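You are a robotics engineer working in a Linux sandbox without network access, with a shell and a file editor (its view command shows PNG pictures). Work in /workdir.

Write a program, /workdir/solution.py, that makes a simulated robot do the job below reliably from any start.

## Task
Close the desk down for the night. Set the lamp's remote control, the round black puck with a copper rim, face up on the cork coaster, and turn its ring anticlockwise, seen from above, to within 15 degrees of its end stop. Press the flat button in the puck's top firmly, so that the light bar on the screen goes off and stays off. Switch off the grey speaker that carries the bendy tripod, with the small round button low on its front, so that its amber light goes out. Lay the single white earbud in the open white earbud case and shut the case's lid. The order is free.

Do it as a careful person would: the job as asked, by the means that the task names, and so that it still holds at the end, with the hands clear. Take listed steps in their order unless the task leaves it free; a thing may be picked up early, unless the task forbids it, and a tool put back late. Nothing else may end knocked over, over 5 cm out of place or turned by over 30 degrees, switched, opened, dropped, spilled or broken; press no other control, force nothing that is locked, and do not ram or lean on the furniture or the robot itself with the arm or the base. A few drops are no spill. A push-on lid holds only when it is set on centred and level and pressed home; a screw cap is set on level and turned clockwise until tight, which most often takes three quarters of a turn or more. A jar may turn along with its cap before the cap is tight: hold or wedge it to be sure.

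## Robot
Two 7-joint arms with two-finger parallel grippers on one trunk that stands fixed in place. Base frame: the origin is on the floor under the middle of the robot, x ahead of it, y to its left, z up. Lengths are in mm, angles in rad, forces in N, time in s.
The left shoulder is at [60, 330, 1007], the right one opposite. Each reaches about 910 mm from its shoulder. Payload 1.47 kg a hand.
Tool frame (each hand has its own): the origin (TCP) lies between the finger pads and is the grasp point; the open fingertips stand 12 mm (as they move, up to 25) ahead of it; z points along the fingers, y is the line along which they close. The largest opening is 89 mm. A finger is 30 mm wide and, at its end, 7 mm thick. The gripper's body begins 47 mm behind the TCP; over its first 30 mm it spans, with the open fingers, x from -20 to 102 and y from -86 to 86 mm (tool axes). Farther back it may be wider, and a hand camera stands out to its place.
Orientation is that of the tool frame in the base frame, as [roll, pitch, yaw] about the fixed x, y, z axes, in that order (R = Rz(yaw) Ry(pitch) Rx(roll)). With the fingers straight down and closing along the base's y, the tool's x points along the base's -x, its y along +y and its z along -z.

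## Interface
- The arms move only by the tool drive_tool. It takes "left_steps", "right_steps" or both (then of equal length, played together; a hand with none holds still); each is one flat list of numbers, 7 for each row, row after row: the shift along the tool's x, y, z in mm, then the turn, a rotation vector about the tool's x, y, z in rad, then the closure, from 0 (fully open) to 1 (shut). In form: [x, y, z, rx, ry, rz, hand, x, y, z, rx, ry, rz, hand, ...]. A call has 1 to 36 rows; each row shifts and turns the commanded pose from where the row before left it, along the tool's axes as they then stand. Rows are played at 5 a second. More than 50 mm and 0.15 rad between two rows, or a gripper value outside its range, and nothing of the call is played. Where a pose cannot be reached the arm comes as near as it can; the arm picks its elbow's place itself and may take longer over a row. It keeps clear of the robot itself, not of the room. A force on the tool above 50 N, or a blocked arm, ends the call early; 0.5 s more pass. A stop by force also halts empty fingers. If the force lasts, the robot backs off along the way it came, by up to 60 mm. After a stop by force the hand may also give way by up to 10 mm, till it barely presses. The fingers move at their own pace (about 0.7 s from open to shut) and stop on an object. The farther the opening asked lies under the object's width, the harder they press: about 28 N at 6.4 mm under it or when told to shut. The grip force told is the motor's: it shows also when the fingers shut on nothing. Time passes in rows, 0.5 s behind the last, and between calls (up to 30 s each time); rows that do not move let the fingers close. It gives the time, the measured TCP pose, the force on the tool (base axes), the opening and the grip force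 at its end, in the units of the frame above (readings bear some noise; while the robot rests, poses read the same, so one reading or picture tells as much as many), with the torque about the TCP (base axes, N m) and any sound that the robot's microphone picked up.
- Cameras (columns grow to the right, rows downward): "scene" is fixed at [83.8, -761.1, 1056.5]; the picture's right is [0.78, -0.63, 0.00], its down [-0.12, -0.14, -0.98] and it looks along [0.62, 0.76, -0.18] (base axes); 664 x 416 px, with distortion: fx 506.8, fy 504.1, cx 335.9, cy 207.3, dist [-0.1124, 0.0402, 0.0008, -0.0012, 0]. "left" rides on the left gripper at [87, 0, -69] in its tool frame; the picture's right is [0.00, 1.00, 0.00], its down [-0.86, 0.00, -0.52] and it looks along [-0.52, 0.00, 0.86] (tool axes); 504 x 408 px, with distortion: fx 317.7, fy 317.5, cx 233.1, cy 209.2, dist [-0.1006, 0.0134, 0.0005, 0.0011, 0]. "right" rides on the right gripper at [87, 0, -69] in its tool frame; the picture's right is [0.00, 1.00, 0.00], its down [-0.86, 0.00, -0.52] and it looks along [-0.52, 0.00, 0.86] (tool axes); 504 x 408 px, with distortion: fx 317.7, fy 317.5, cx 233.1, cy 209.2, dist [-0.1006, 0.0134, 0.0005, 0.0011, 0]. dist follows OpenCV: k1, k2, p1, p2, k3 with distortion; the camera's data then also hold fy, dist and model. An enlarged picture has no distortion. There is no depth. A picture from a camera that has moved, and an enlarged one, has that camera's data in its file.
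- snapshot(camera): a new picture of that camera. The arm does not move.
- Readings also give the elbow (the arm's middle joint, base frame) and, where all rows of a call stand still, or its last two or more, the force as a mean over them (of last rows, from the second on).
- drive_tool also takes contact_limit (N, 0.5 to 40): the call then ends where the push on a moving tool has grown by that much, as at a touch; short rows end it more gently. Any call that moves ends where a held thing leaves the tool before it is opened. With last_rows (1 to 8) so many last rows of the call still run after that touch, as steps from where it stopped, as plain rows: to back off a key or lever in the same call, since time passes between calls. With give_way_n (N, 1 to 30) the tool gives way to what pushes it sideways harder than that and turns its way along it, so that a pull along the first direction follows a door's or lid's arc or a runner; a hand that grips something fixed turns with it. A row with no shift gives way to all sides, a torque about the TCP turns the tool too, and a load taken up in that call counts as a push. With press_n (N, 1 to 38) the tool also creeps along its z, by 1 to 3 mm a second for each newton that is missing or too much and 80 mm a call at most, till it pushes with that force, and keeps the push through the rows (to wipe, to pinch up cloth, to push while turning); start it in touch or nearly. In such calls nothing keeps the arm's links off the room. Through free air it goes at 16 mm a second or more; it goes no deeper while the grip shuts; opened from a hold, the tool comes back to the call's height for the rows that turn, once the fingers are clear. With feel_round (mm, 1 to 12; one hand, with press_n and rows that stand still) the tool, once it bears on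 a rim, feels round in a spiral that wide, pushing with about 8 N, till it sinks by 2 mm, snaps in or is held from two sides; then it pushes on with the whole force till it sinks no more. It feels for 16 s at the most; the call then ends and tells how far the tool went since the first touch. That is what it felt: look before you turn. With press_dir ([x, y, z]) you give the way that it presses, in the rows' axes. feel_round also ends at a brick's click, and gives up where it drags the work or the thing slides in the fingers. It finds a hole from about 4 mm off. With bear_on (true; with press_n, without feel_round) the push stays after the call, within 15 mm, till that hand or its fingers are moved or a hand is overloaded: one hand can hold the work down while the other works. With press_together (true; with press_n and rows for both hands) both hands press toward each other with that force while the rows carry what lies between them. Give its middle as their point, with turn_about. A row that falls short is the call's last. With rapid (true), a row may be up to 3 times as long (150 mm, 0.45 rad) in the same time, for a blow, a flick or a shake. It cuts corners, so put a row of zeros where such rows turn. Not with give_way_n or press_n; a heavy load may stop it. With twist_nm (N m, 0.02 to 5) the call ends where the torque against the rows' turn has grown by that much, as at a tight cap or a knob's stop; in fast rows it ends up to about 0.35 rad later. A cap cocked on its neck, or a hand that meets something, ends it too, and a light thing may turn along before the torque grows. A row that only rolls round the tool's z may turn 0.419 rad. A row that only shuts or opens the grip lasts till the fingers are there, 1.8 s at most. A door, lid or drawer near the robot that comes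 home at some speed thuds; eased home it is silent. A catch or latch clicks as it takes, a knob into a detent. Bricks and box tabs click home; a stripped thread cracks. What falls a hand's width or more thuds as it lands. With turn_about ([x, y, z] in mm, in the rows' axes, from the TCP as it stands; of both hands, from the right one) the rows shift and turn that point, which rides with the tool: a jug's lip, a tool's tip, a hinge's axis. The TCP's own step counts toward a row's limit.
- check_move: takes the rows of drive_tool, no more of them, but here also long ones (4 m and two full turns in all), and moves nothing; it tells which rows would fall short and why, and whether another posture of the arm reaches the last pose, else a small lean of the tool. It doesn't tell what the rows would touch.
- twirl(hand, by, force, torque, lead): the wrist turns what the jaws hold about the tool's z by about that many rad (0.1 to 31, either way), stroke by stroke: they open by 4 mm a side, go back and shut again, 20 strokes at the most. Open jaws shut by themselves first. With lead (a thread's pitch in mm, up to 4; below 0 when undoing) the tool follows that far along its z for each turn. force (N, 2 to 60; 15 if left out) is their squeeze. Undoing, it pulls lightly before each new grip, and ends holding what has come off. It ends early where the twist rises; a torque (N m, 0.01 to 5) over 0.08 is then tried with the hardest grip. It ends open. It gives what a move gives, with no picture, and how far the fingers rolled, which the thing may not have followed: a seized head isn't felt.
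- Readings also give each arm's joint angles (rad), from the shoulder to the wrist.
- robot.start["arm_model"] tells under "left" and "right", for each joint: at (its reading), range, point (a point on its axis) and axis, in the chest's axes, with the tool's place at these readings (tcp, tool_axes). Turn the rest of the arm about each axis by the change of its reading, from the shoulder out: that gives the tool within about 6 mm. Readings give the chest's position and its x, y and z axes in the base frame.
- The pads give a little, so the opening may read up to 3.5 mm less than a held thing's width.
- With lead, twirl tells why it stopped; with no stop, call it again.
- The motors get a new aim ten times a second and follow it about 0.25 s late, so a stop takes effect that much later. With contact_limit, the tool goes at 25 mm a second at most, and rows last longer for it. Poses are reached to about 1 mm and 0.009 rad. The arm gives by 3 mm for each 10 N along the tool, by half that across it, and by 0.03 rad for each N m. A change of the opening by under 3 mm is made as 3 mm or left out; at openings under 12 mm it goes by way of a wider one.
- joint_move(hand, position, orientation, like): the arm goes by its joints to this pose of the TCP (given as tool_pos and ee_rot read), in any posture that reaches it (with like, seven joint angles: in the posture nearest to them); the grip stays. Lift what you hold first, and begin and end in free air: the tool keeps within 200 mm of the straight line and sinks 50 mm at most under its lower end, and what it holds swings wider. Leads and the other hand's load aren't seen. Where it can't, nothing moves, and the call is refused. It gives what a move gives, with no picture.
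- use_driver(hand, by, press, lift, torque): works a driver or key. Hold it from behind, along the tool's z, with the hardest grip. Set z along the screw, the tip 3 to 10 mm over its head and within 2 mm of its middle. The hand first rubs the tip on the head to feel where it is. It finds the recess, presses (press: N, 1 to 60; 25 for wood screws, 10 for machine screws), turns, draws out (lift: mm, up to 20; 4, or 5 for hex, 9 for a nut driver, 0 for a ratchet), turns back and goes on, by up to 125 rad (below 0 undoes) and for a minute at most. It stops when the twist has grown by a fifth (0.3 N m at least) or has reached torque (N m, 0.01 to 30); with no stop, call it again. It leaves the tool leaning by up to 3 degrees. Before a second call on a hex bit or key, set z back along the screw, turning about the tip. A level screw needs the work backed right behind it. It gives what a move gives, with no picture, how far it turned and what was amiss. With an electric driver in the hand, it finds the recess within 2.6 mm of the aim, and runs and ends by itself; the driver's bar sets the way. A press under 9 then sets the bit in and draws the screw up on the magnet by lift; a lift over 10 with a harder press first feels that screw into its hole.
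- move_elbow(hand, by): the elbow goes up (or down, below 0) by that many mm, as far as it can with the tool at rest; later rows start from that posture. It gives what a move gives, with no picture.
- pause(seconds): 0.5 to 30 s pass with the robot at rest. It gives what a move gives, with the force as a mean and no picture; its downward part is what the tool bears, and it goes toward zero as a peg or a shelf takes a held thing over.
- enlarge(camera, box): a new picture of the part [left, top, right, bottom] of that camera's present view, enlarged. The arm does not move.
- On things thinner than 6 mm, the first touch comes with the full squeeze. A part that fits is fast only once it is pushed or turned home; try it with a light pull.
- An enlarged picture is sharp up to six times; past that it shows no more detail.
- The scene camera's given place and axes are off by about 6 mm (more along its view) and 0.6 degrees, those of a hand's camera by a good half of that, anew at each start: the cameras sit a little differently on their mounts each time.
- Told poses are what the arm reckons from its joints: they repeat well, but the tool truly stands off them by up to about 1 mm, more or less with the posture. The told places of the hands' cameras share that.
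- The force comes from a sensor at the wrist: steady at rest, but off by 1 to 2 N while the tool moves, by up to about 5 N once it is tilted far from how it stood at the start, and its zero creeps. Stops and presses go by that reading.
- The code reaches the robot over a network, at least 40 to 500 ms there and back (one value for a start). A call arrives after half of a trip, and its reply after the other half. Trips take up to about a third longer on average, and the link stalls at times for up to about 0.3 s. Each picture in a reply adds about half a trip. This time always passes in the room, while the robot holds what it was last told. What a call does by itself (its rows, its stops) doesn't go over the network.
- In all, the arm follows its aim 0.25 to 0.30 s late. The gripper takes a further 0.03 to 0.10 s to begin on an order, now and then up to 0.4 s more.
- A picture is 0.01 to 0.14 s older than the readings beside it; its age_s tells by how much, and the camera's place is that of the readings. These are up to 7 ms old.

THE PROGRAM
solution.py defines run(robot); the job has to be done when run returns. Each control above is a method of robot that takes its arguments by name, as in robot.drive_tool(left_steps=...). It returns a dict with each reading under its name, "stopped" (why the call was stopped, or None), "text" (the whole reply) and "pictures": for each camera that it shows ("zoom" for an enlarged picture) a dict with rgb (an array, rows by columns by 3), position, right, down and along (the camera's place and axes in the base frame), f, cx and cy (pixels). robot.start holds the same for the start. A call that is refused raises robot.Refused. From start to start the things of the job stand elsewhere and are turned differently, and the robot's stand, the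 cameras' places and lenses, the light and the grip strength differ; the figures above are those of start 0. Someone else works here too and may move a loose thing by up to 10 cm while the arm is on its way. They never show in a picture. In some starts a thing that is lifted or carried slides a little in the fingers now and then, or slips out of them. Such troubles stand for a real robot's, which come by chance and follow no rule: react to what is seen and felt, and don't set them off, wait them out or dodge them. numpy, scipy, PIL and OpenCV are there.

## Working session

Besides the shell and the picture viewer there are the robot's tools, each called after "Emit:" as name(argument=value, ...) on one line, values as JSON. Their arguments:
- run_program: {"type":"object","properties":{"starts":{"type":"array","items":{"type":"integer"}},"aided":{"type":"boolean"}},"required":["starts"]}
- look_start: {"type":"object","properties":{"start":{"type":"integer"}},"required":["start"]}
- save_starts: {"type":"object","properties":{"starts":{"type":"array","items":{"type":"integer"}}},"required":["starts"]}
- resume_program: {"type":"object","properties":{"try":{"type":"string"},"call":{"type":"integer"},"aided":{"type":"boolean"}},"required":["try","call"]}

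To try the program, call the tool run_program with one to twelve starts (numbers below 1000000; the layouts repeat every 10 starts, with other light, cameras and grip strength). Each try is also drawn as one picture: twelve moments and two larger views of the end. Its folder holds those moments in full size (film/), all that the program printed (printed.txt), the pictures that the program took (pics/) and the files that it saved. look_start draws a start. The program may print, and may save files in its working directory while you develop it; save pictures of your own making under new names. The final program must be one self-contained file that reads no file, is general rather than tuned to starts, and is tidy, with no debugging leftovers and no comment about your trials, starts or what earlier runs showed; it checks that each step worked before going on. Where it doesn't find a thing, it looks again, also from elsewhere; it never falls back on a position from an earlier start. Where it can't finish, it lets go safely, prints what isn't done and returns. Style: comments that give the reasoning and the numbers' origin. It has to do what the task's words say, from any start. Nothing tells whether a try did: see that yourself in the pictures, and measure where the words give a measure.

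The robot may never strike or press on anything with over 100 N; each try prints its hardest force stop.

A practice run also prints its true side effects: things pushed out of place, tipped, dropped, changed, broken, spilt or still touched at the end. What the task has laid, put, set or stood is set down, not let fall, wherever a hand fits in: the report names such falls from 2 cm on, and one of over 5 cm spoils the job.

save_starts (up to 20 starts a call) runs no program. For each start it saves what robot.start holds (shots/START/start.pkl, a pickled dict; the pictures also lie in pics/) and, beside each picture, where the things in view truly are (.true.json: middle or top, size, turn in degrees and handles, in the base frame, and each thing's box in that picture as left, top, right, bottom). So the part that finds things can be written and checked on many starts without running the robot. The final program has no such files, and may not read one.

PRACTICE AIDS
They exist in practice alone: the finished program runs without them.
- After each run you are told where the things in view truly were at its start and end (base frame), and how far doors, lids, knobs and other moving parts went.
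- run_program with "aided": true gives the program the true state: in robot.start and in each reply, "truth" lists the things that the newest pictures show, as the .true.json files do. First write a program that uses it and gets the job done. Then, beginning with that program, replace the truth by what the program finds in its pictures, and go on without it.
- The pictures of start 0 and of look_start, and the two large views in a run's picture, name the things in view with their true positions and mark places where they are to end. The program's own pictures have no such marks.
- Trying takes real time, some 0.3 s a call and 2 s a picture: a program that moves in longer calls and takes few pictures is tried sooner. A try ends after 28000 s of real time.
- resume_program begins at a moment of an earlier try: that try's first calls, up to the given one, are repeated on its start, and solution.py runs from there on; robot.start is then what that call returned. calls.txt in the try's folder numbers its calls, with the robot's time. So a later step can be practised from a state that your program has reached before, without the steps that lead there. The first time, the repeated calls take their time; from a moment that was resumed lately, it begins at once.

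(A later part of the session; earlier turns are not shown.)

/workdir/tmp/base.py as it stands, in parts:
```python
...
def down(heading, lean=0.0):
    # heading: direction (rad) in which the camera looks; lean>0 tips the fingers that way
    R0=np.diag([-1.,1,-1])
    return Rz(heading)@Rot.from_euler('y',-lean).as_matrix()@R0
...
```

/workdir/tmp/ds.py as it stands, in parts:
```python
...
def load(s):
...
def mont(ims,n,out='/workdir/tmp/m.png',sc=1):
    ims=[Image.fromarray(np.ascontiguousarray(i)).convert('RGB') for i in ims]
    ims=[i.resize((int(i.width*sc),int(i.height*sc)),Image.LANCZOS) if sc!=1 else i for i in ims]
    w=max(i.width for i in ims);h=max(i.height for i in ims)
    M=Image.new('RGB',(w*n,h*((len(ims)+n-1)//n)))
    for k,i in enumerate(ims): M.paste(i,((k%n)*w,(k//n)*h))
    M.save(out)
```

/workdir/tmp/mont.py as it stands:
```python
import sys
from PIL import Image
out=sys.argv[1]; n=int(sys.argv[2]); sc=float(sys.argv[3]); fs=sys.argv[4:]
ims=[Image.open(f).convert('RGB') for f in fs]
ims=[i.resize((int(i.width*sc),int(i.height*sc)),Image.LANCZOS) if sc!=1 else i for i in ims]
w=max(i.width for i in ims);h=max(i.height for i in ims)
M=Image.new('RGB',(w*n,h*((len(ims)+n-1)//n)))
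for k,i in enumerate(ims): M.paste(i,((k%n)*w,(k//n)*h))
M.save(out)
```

View /workdir/tmp/m.png

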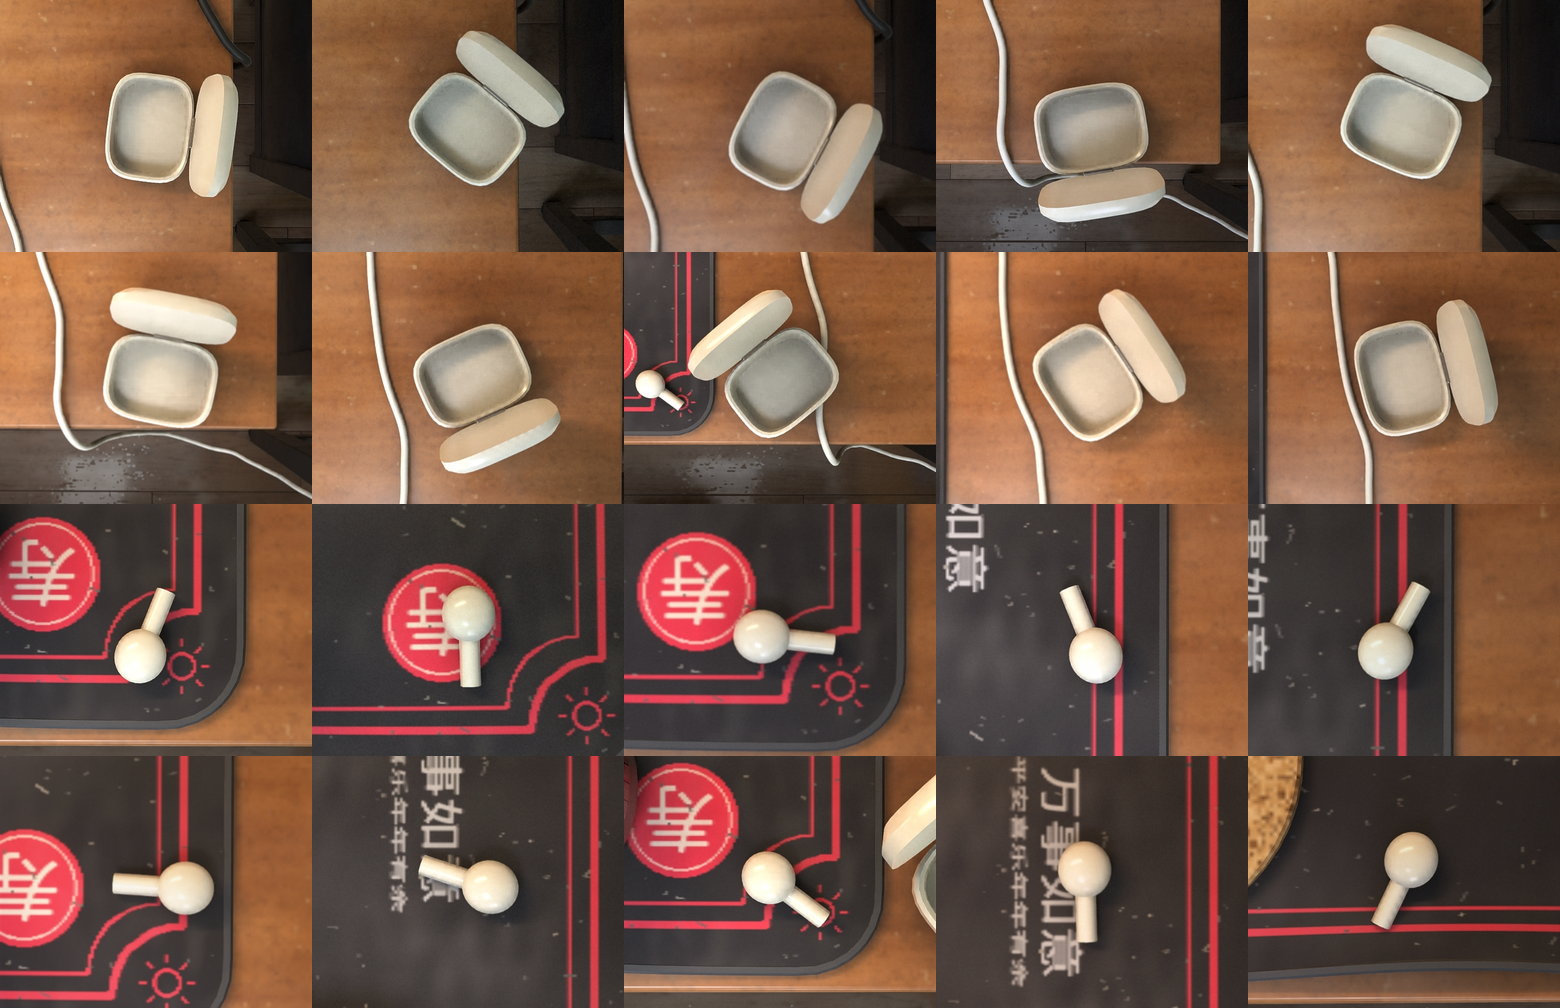

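View /workdir/tmp/m2.png

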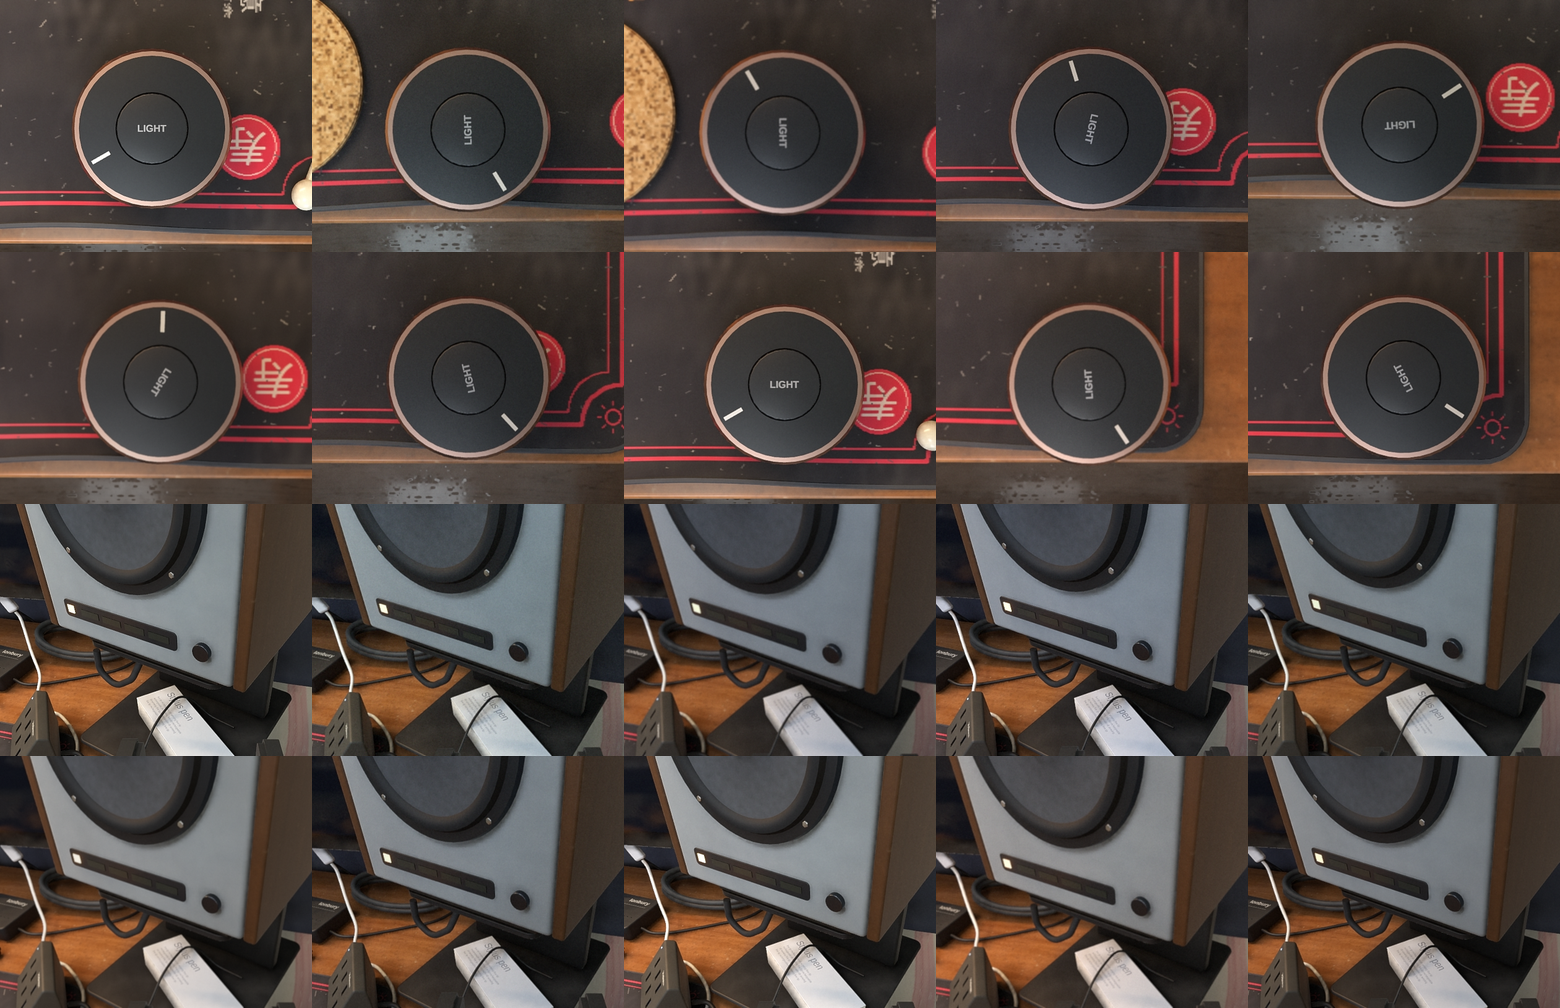

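```bash
cd /workdir; for r in 004 011 012; do echo "== $r"; sed -n '/^def run/,$p' runs/${r}_start0/solution.py; done; python -c "
import sys; sys.path.insert(0,'tmp')
from ds import *
for s in range(20,30):
    d=load(s); T=d['spk']['truth']; p=d['s1']['pic']
    b=np.array(T['bench speaker power button']['handles'][0]); sh=b-[768,-367,920]
    print(s,sh,[ (n[:6],(np.array(T[n]['centre'])-sh)[:2].tolist(),T[n]['yaw']) for n in ('earbud case','earbud','lamp controller','coaster')],p['f'],p['cx'],p['dist'][0])
"
```

```text
== 004
def run(robot):
    a=Arm(robot); T=a.truth; H='right'
    a.move('left',[380,330,1100])
    e=T['earbud']; ang=np.radians(e['yaw']-90)
    c=np.array(e['centre'])-3*np.array([np.cos(ang),np.sin(ang),0])
    turn_to(a,H,[c[0],c[1],850],ang,0.3)
    for g in (0.5,0.65): a.move(H,[c[0],c[1],850],None,g)
    snap(a,H)
    r=a.move(H,[c[0],c[1],763+24.6+8],down(ang))
    r=a.move(H,[c[0],c[1],763+24.6-3],down(ang),contact_limit=3,step=2); extra(r)
    r=a.move(H,a.pose(H)[0]+[0,0,1.5],down(ang))
    snap(a,H)
    a.grip[H]=1; r=a.drive(H,[[0]*6+[1]]); extra(r)
    snap(a,H)
    a.move(H,[c[0],c[1],850],down(ang))
    pic=snap(a,H); show(a,'earbud'); zoom(a,H,pic,a.pose(H)[0]+[0,0,-20],60)
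    k=T['earbud case']; kc=np.array(k['centre']); hd=np.radians(k['yaw']-90)
    turn_to(a,H,[kc[0],kc[1],850],hd)
    snap(a,H); snap(a,'scene')
    a.move(H,[kc[0],kc[1],763+24.6+15],down(hd))
    r=a.move(H,[kc[0],kc[1],763+24.6-5],down(hd),contact_limit=2,step=2); extra(r)
    snap(a,H); show(a,'earbud','earbud case','earbud case lid')
    a.grip[H]=0.78; r=a.drive(H,[[0]*6+[0.78]])
    a.move(H,[kc[0],kc[1],860],down(hd))
    pic=snap(a,H); show(a,'earbud','earbud case','earbud case lid')
    # lid
    f=np.array([np.cos(hd),np.sin(hd),0]); piv=np.array(T['earbud case lid']['pivot'])
    def at(s,z): return piv+f*s+[0,0,z+24]
    a.move(H,at(-40,60),down(hd),1.0)
    a.move(H,at(-40,34),down(hd))
    for s,z in ((-26,34),(-20,34),(-14,34),(-8,33),(0,32),(8,29),(16,25),(22,20),(26,15)):
        r=a.move(H,at(s,z),down(hd),step=3); extra(r)
        snap(a,'scene'); show(a,'earbud case','earbud case lid')
    r=a.move(H,at(26,5),down(hd),contact_limit=4,step=2); extra(r)
    a.move(H,at(26,90),down(hd))
    snap(a,H);show(a,'earbud','earbud case','earbud case lid')
== 011
def run(robot):
    a=Arm(robot); T=a.truth; H='right'; d=np.radians; a.grip[H]=0.57
    def st():
        snap(a,'scene'); print('   ',[(T[k]['centre'],T[k].get('now')) for k in ('bench speaker power button','side tripod leg end') if k in T])
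    snap(a,H)
    b=np.array(T['bench speaker power button']['handles'][0])
    n=np.array([0.956,-0.292,0]); l=np.array([0.292,0.956,0]); R=ori(d(180+13),d(80),d(13))
    jmove(a,b-R[:,2]*130,R)
    a.move(H,b-R[:,2]*130,R); w=a.last['right_width']; snap(a,H)
    sg=np.sign(R[:,1]@l); loc=np.array([11,sg*w/2,tip(w)]); edge=R@loc
    def rep(r):
        p,Rm=a.pose(H); e=p+Rm@loc-b
        print('%.1f %.1f'%(e@n,e@l),r['right_contact_force'],r.get('heard'),r['stopped'] and 'STOP',end=''); st()
    a.move(H,b-edge-n*35-l*8,R)
    r=a.move(H,b-edge-n*5-l*8,R,step=10); snap(a,H)
    r=a.move(H,b-edge-n*5+l*6,R,step=1,contact_limit=1.5); rep(r); snap(a,H)
    v=R.T@(1.2*n+0.15*l)
    for k in range(9):
        r=a.note(robot.drive_tool(right_steps=[*map(float,v),0,0,0,0.57])); rep(r)
        if r.get('heard'): break
    snap(a,H)
    r=a.drive(H,[[*(R.T@(-n*3+0.3*l)),0,0,0,0.57]]*3); rep(r)
    r=a.drive(H,[[*(R.T@(-n*6-2*l)),0,0,0,0.57]]*4); rep(r)
    robot.pause(seconds=2); st()
    a.move(H,b-R[:,2]*130,R); snap(a,H)
== 012
def run(robot):
    a=Arm(robot); T=a.truth; H='right'; d=np.radians
    a.move('left',[430,330,1100],g=1.0)
    jmove(a,[520,330,1050],ori(d(270),d(80),0),'left')
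    c=np.array(T['lamp controller']['centre']); k=np.array(T['coaster']['centre'])
    def lamp():
        snap(a,'left'); robot.enlarge(camera='left',box=[0,100,230,286])
    lamp()
    jmove(a,[c[0],c[1],880],down(d(120))); R=down(d(120))
    a.move(H,[c[0],c[1],781+17.5],R)
    a.grip[H]=1; r=a.drive(H,[[0]*6+[1]])
    a.move(H,[c[0],c[1],781+17.5+25],R)
    a.move(H,[k[0],k[1],781+17.5+25],R); J(a)
    r=a.move(H,[k[0],k[1],781+17.5+0],R,contact_limit=3,step=3)
    snap(a,H); show(a,'lamp controller','brightness ring','coaster')
    for n in (10,10,2,2):
        r=a.drive(H,[[0,0,0,0,0,-np.radians(7),1]]*n+[[0]*6+[1]]*2,press_n=6); J(a); print(r.get('heard'))
        snap(a,H); show(a,'lamp controller','brightness ring','coaster')
    a.grip[H]=0; r=a.drive(H,[[0]*6+[0]])
    a.move(H,[k[0],k[1],880],None)
    R=ori(d(180),d(25),0)
    jmove(a,[k[0]-40,k[1],900],R)
    a.move(H,[k[0]-40,k[1],900],R,1.0)
    zoom(a,H,snap(a,H),k+[0,0,30],110)
    lamp()
    e=R@np.array([-15,0,23.9]); top=np.array([k[0],k[1],802])
    a.move(H,top-e+[0,0,10],R)
    a.move(H,top-e+[0,0,2],R)
    for z in (0,-1,-2,-3,-4,-5,-6):
        r=a.move(H,top-e+[0,0,z],R); print(r.get('heard'),end='')
        snap(a,H); show(a,'lamp button')
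    r=a.move(H,[k[0]-40,k[1],900],R); print(r.get('heard'))
    zoom(a,H,snap(a,H),k+[0,0,30],110)
    lamp(); robot.pause(seconds=5); lamp()
20 [0. 0. 0.] [('earbud', [628.0, -354.0], 173.0), ('earbud', [533.0, -199.0], 68.0), ('lamp c', [560.0, -120.0], -90.0), ('coaste', [570.0, 20.0], -90.0)] 317.7 233.1 -0.1006
21 [100.   0.   0.] [('earbud', [590.0, -373.0], -131.0), ('earbud', [547.0, -176.0], -89.0), ('lamp c', [547.0, -81.0], 1.0), ('coaste', [570.0, 20.0], -90.0)] 317.7 233.1 -0.1006
22 [100.   0.   0.] [('earbud', [612.0, -351.0], 152.0), ('earbud', [537.0, -193.0], -6.0), ('lamp c', [561.0, -82.0], -180.0), ('coaste', [570.0, 20.0], -90.0)] 317.7 233.1 -0.1006
23 [50.  0.  0.] [('earbud', [519.0, -330.0], 99.0), ('earbud', [608.0, -205.0], 112.0), ('lamp c', [547.0, -123.0], 167.0), ('coaste', [570.0, 20.0], -90.0)] 317.7 233.1 -0.1006
24 [100. -50.   0.] [('earbud', [596.0, -357.0], -113.0), ('earbud', [632.0, -212.0], 61.0), ('lamp c', [537.0, -110.0], 93.0), ('coaste', [570.0, 20.0], -90.0)] 317.7 233.1 -0.1006
25 [50.  0.  0.] [('earbud', [526.0, -337.0], -101.0), ('earbud', [551.0, -208.0], 176.0), ('lamp c', [549.0, -112.0], 148.0), ('coaste', [570.0, 20.0], -90.0)] 317.7 233.1 -0.1006
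26 [100. -50.   0.] [('earbud', [594.0, -319.0], 114.0), ('earbud', [626.0, -178.0], 162.0), ('lamp c', [543.0, -137.0], 13.0), ('coaste', [570.0, 20.0], -90.0)] 317.7 233.1 -0.1006
27 [0. 0. 0.] [('earbud', [535.0, -265.0], -50.0), ('earbud', [530.0, -199.0], -37.0), ('lamp c', [560.0, -120.0], -90.0), ('coaste', [570.0, 20.0], -90.0)] 317.7 233.1 -0.1006
28 [0. 0. 0.] [('earbud', [593.0, -304.0], -147.0), ('earbud', [644.0, -177.0], -88.0), ('lamp c', [540.0, -170.0], 3.0), ('coaste', [547.0, -14.0], 90.0)] 317.7 233.1 -0.1006
29 [0. 0. 0.] [('earbud', [601.0, -301.0], -166.0), ('earbud', [535.0, -57.0], -116.0), ('lamp c', [549.0, -165.0], 26.0), ('coaste', [570.0, 20.0], -90.0)] 317.7 233.1 -0.1006
```

```bash
mkdir -p /workdir/tmp/src; cd /workdir; cat > tmp/src/10_camera.py <<'E'

# ---------------------------------------------------------------- geometry

def unit(angle):
    """Level unit vector at this bearing."""
    return np.array([np.cos(angle), np.sin(angle), 0.0])


def about_z(angle):
    return Rotation.from_rotvec(UP * angle).as_matrix()


def wrap(angle):
    return (angle + np.pi) % (2 * np.pi) - np.pi


def at_height(point, z):
    return np.array([point[0], point[1], z], float)


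def gap(a, b):
    """Level distance between two points."""
    return float(np.hypot(a[0] - b[0], a[1] - b[1]))


def circle(radius, z=0.0, count=36):
    t = np.linspace(0, 2 * np.pi, count, endpoint=False)
    return np.c_[radius * np.cos(t), radius * np.sin(t), np.full(count, z)]


def hand_axes(heading, tilt=0.0, toward=0.0):
    """Tool axes with the fingers down and the camera looking along `heading`; the
    fingers are then swung up by `tilt` toward the bearing `toward`."""
    swing = Rotation.from_rotvec(unit(toward - np.pi / 2) * tilt).as_matrix()
    return swing @ about_z(heading) @ np.diag([-1.0, 1.0, -1.0])


def tip_reach(width):
    """How far the fingertips stand ahead of the TCP. They swing on 54.7 mm links,
    from the stated 12 mm when open to nearly 25 mm."""
    return np.sqrt(54.7 ** 2 - (width / 2 - 9.4) ** 2) - 30.0


# ---------------------------------------------------------------- pictures

class View:
    """A picture with its camera. `mount` corrects the told camera pose (shift in mm and
    rotation vector, in the camera's axes); `hidden` are solids that block the sight."""

    def __init__(self, picture, mount=np.zeros(6), hidden=()):
        self.rgb = np.asarray(picture['rgb'])[..., :3]
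        self.told = (np.array(picture['position'], float),
                     np.array([picture[k] for k in ('right', 'down', 'along')], float).T)
        self.focal = np.array([picture['f'], picture.get('fy', picture['f'])], float)
        self.centre = np.array([picture['cx'], picture['cy']], float)
        self.dist = np.array(picture.get('dist', [0] * 5), float)
        self.hidden = hidden
        self.remount(mount)

    def remount(self, mount):
        position, axes = self.told
        self.position = position + axes @ mount[:3]
        self.axes = axes @ Rotation.from_rotvec(mount[3:]).as_matrix()
        self.free = np.ones(self.rgb.shape[:2], np.float32)
        for solid in self.hidden:
            cv2.fillConvexPoly(self.free, cv2.convexHull(np.int32(self.project(solid))), 0)

    def project(self, points):
        local = (np.asarray(points, float) - self.position) @ self.axes
        depth = np.maximum(local[..., 2], 1.0)
        x, y = (np.clip(local[..., k] / depth, -3, 3) for k in (0, 1))
        k1, k2, p1, p2, k3 = self.dist
        r2 = x * x + y * y
        radial = 1 + r2 * (k1 + r2 * (k2 + r2 * k3))
        bent = np.stack([x * radial + 2 * p1 * x * y + p2 * (r2 + 2 * x * x),
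                         y * radial + 2 * p2 * x * y + p1 * (r2 + 2 * y * y)], -1)
        return bent * self.focal + self.centre

    def sights(self, pixels):
        """Unit lines of sight of these pixels, in the camera's axes."""
        bent = (np.reshape(pixels, (-1, 1, 2)) - self.centre) / self.focal
        flat = cv2.undistortPoints(bent, np.eye(3), self.dist)[:, 0]
        rays = np.c_[flat, np.ones(len(flat))]
        return rays / np.linalg.norm(rays, axis=1, keepdims=True)

    def scale(self, point):
        """Pixels per mm at this point."""
        return self.focal[0] / max((point - self.position) @ self.axes[:, 2], 1.0)

    def visible(self, pixels):
        return sample(self.free, pixels) > 0.99


def sample(image, pixels):
    """Values of a float image at an array of pixels; zero outside the picture."""
    pixels = np.asarray(pixels, np.float32)
    grid = pixels.reshape(-1, pixels.shape[-2], 2)
    values = cv2.remap(image, grid, None, cv2.INTER_LINEAR)
    return values.reshape(pixels.shape[:-1] + image.shape[2:])


def closest_approach(first, first_rays, second, second_rays):
    """For pairs of rays from two points: the angle by which they miss each other, and
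    the point where they pass."""
    base = second - first
    normal = np.cross(first_rays, second_rays)
    size = np.maximum(np.linalg.norm(normal, axis=1), 1e-6)
    reach = np.sum(np.cross(base, second_rays) * normal, axis=1) / size ** 2
    miss = np.sum(base * normal, axis=1) / size / np.maximum(reach, 50.0)
    return miss, first + first_rays * reach[:, None]


def calibrate(views):
    """Find how the hand camera truly sits: the mount correction that makes the lines of
    sight to the same features meet. Also gives those features' places."""
    sift = cv2.SIFT_create(1500, contrastThreshold=0.02)
    features = []
    for view in views:
        grey = cv2.cvtColor(view.rgb, cv2.COLOR_RGB2GRAY)
        keys, codes = sift.detectAndCompute(grey, np.uint8(view.free))
        # OpenCV's SIFT reports places a quarter of a pixel too far right and down.
        features.append((view.sights(np.array([k.pt for k in keys]) - 0.25), codes))
    pairs = []
    for i, j in itertools.combinations(range(len(views)), 2):
        matches = cv2.BFMatcher().knnMatch(features[i][1], features[j][1], k=2)
        good = [(a.queryIdx, a.trainIdx) for a, b in matches if a.distance < 0.75 * b.distance]
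        if good:
            mine, theirs = np.transpose(good)
            pairs.append((i, features[i][0][mine], j, features[j][0][theirs]))

    def meet(mount):
        turn = Rotation.from_rotvec(mount[3:]).as_matrix()
        poses = [(p + axes @ mount[:3], (axes @ turn).T) for p, axes in (v.told for v in views)]
        found = [closest_approach(poses[i][0], a @ poses[i][1], poses[j][0], b @ poses[j][1])
                 for i, a, j, b in pairs]
        return [np.concatenate(part) for part in zip(*found)]

    # The stated mounting error (3 to 4 mm, 0.35 degrees in all) serves as the prior.
    spread = np.array([2.0] * 3 + [0.2 * DEG] * 3)
    mount = np.zeros(6)
    for gate in (0.03, 0.008, 0.004):
        kept = np.abs(meet(mount)[0]) < gate
        mount = least_squares(lambda m: np.r_[meet(m)[0][kept] / (gate / 2), m / spread],
                              mount, x_scale=spread, loss='soft_l1').x
    return mount, meet(mount)[1][kept]
E
cat > tmp/src/00_head.py <<'E'
import itertools

import cv2
import numpy as np
from scipy.optimize import least_squares, minimize
from scipy.spatial.transform import Rotation

DEG = np.pi / 180
UP = np.array([0.0, 0.0, 1.0])
E
cat > tmp/build.sh <<'E'
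cd /workdir; cat tmp/src/*.py > ${1:-tmp/sol.py}
E
sh tmp/build.sh; cat > tmp/t1.py <<'E'
import time
from ds import *
from sol import *
for s in range(20,30):
    d=load(s); t=time.time()
    vs=[View(d[k]['pic']) for k in ('wide','s1','s2','c1','c2')]
    for v in vs: v.free[262:,:112]=0; v.free[262:,330:]=0
    m,P=calibrate(vs)
    m2,_=calibrate(vs+[View(d[k]['pic']) for k in ('coaster_top','puck_top','bud_top','case_top','spk','case_h','bud_h','puck_h') if k in d])
    z=P[:,2]; h,e=np.histogram(z,np.arange(700,820,1.)); h=np.convolve(h,[1,2,3,2,1],'same'); z0=e[h.argmax()]+.5
    print(s,len(P),np.round(m[:3],1),np.round(m[3:]/DEG,2),'|',np.round(m2[:3],1),np.round(m2[3:]/DEG,2),'z',round(np.median(z[abs(z-z0)<3]),1),round(time.time()-t,1))
E
cd tmp; python t1.py
```

```text
20 613 [ 2.8  3.7 -4.2] [ 0.52  0.06 -0.14] | [ 2.3  1.4 -3.6] [ 0.21  0.12 -0.14] z 764.3 2.5
21 510 [ 1.2 -0.3  1.7] [0.05 0.03 0.45] | [ 0.6 -1.2  2. ] [-0.06  0.1   0.44] z 763.5 2.5
22 594 [-1.  -2.2  3.3] [-0.15 -0.04  0.06] | [-1.3 -3.   3.4] [-0.25  0.02  0.02] z 763.8 1.9
23 625 [-0.4  0.9  1.5] [ 0.3   0.43 -0.23] | [-0.5 -0.5  1.9] [ 0.1   0.44 -0.23] z 764.3 2.2
24 749 [3.  0.7 7.7] [-0.07  0.   -0.22] | [2.7 0.6 7.8] [-0.08  0.05 -0.22] z 763.3 2.3
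25 743 [-1.1 -3.5  0.8] [-0.49 -0.13 -0.33] | [-1.  -2.8  0.7] [-0.41 -0.15 -0.37] z 763.1 2.2
26 589 [ 1.2  3.1 -0.5] [ 0.45 -0.21 -0.17] | [0.7 2.2 0.1] [ 0.34 -0.15 -0.23] z 764.4 2.2
27 601 [-0.7 -3.4 -4.1] [-0.31 -0.15 -0.08] | [-1.8 -5.7 -5.2] [-0.66  0.    0.04] z 765.3 1.9
28 530 [ 2.2 -1.2  0.6] [ 0.28  0.02 -0.17] | [ 2.  -1.   0.4] [ 0.31  0.07 -0.2 ] z 762.4 2.3
29 604 [ 0.3 -0.3  1.2] [-0.24  0.28  0.2 ] | [-0.2 -1.4  1.6] [-0.38  0.36  0.16] z 763.7 2.4
```

```bash
cd /workdir/tmp; cat >> ds.py <<'E'
def mount_of(s,d,cache={}):
    f=f'/workdir/tmp/mount{s}.npy'
    if os.path.exists(f): return np.load(f)
    from sol import View, calibrate
    vs=[View(d[k]['pic']) for k in ('wide','s1','s2','c1','c2')]
    for v in vs: v.free[262:,:112]=0; v.free[262:,330:]=0
    m,_=calibrate(vs); np.save(f,m); return m
def rect(v,o,ex,ey,hx,hy,res,grid=10):
    import cv2
    from sol import sample
    a=np.arange(-hx,hx+1e-6,res); b=np.arange(hy,-hy-1e-6,-res)
    P=o+a[None,:,None]*ex+b[:,None,None]*ey
    im=sample(v.rgb.astype(np.float32),v.project(P)).astype(np.uint8).copy()
    if grid:
        for g in np.arange(-300,300,grid):
            for h in np.arange(-300,300,grid):
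                x=int(round((g+hx)/res)); y=int(round((hy-h)/res))
                if 0<=x<im.shape[1] and 0<=y<im.shape[0]: cv2.circle(im,(x,y),2 if g==0 or h==0 else 1,(0,255,0) if g or h else (255,0,255),-1)
    return im
E
cat > t2.py <<'E'
from ds import *
from sol import *
d=load(25); m=mount_of(25,d); T=d['spk']['truth']
c=np.array(T['earbud case']['centre']); f=unit((T['earbud case']['yaw']-90)*DEG); l=np.cross(UP,f)
ims=[rect(View(d['case_top_z']['pic'],m),at_height(c,773.5),l,-f,50,50,0.2)]
c=np.array(T['earbud']['centre']); f=unit((T['earbud']['yaw']-90)*DEG); l=np.cross(UP,f)
ims+=[rect(View(d['bud_top_z']['pic'],m),at_height(c,768.5),f,l,25,25,0.1,5)]
c=np.array(T['lamp controller']['centre']); f=unit((T['lamp controller']['yaw'])*DEG); l=np.cross(UP,f)
ims+=[rect(View(d['puck_top_z']['pic'],m),at_height(c,795),f,l,50,50,0.2)]
b=np.array(T['bench speaker power button']['handles'][0]); n=unit(-17*DEG); l=np.cross(UP,n)
for k in ('wide','spk_z'): ims+=[rect(View(d[k]['pic'],m),b+5*n+60*l+60*UP,-l,UP,125,125,0.5)]
ims+=[rect(View(d['spk2_z']['pic'],m),b+5*n,-l,UP,35,35,0.14,5)]
mont(ims,3)
E
python t2.py; cd ..; ls runs/004_start0/pics | grep png | tr '\n' ' '; python tmp/mont.py tmp/m2.png 4 0.8 $(ls runs/004_start0/pics/*right.png | tail -7) $(ls runs/004_start0/pics/*zoom.png)
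```

```text
000_left.png 000_right.png 000_scene.png 006_right.png 011_right.png 013_right.png 015_right.png 016_zoom.png 019_right.png 020_scene.png 023_right.png 027_right.png 032_scene.png 034_scene.png 036_scene.png 038_scene.png 040_scene.png 042_scene.png 044_scene.png 046_scene.png 048_scene.png 051_right.png 
```

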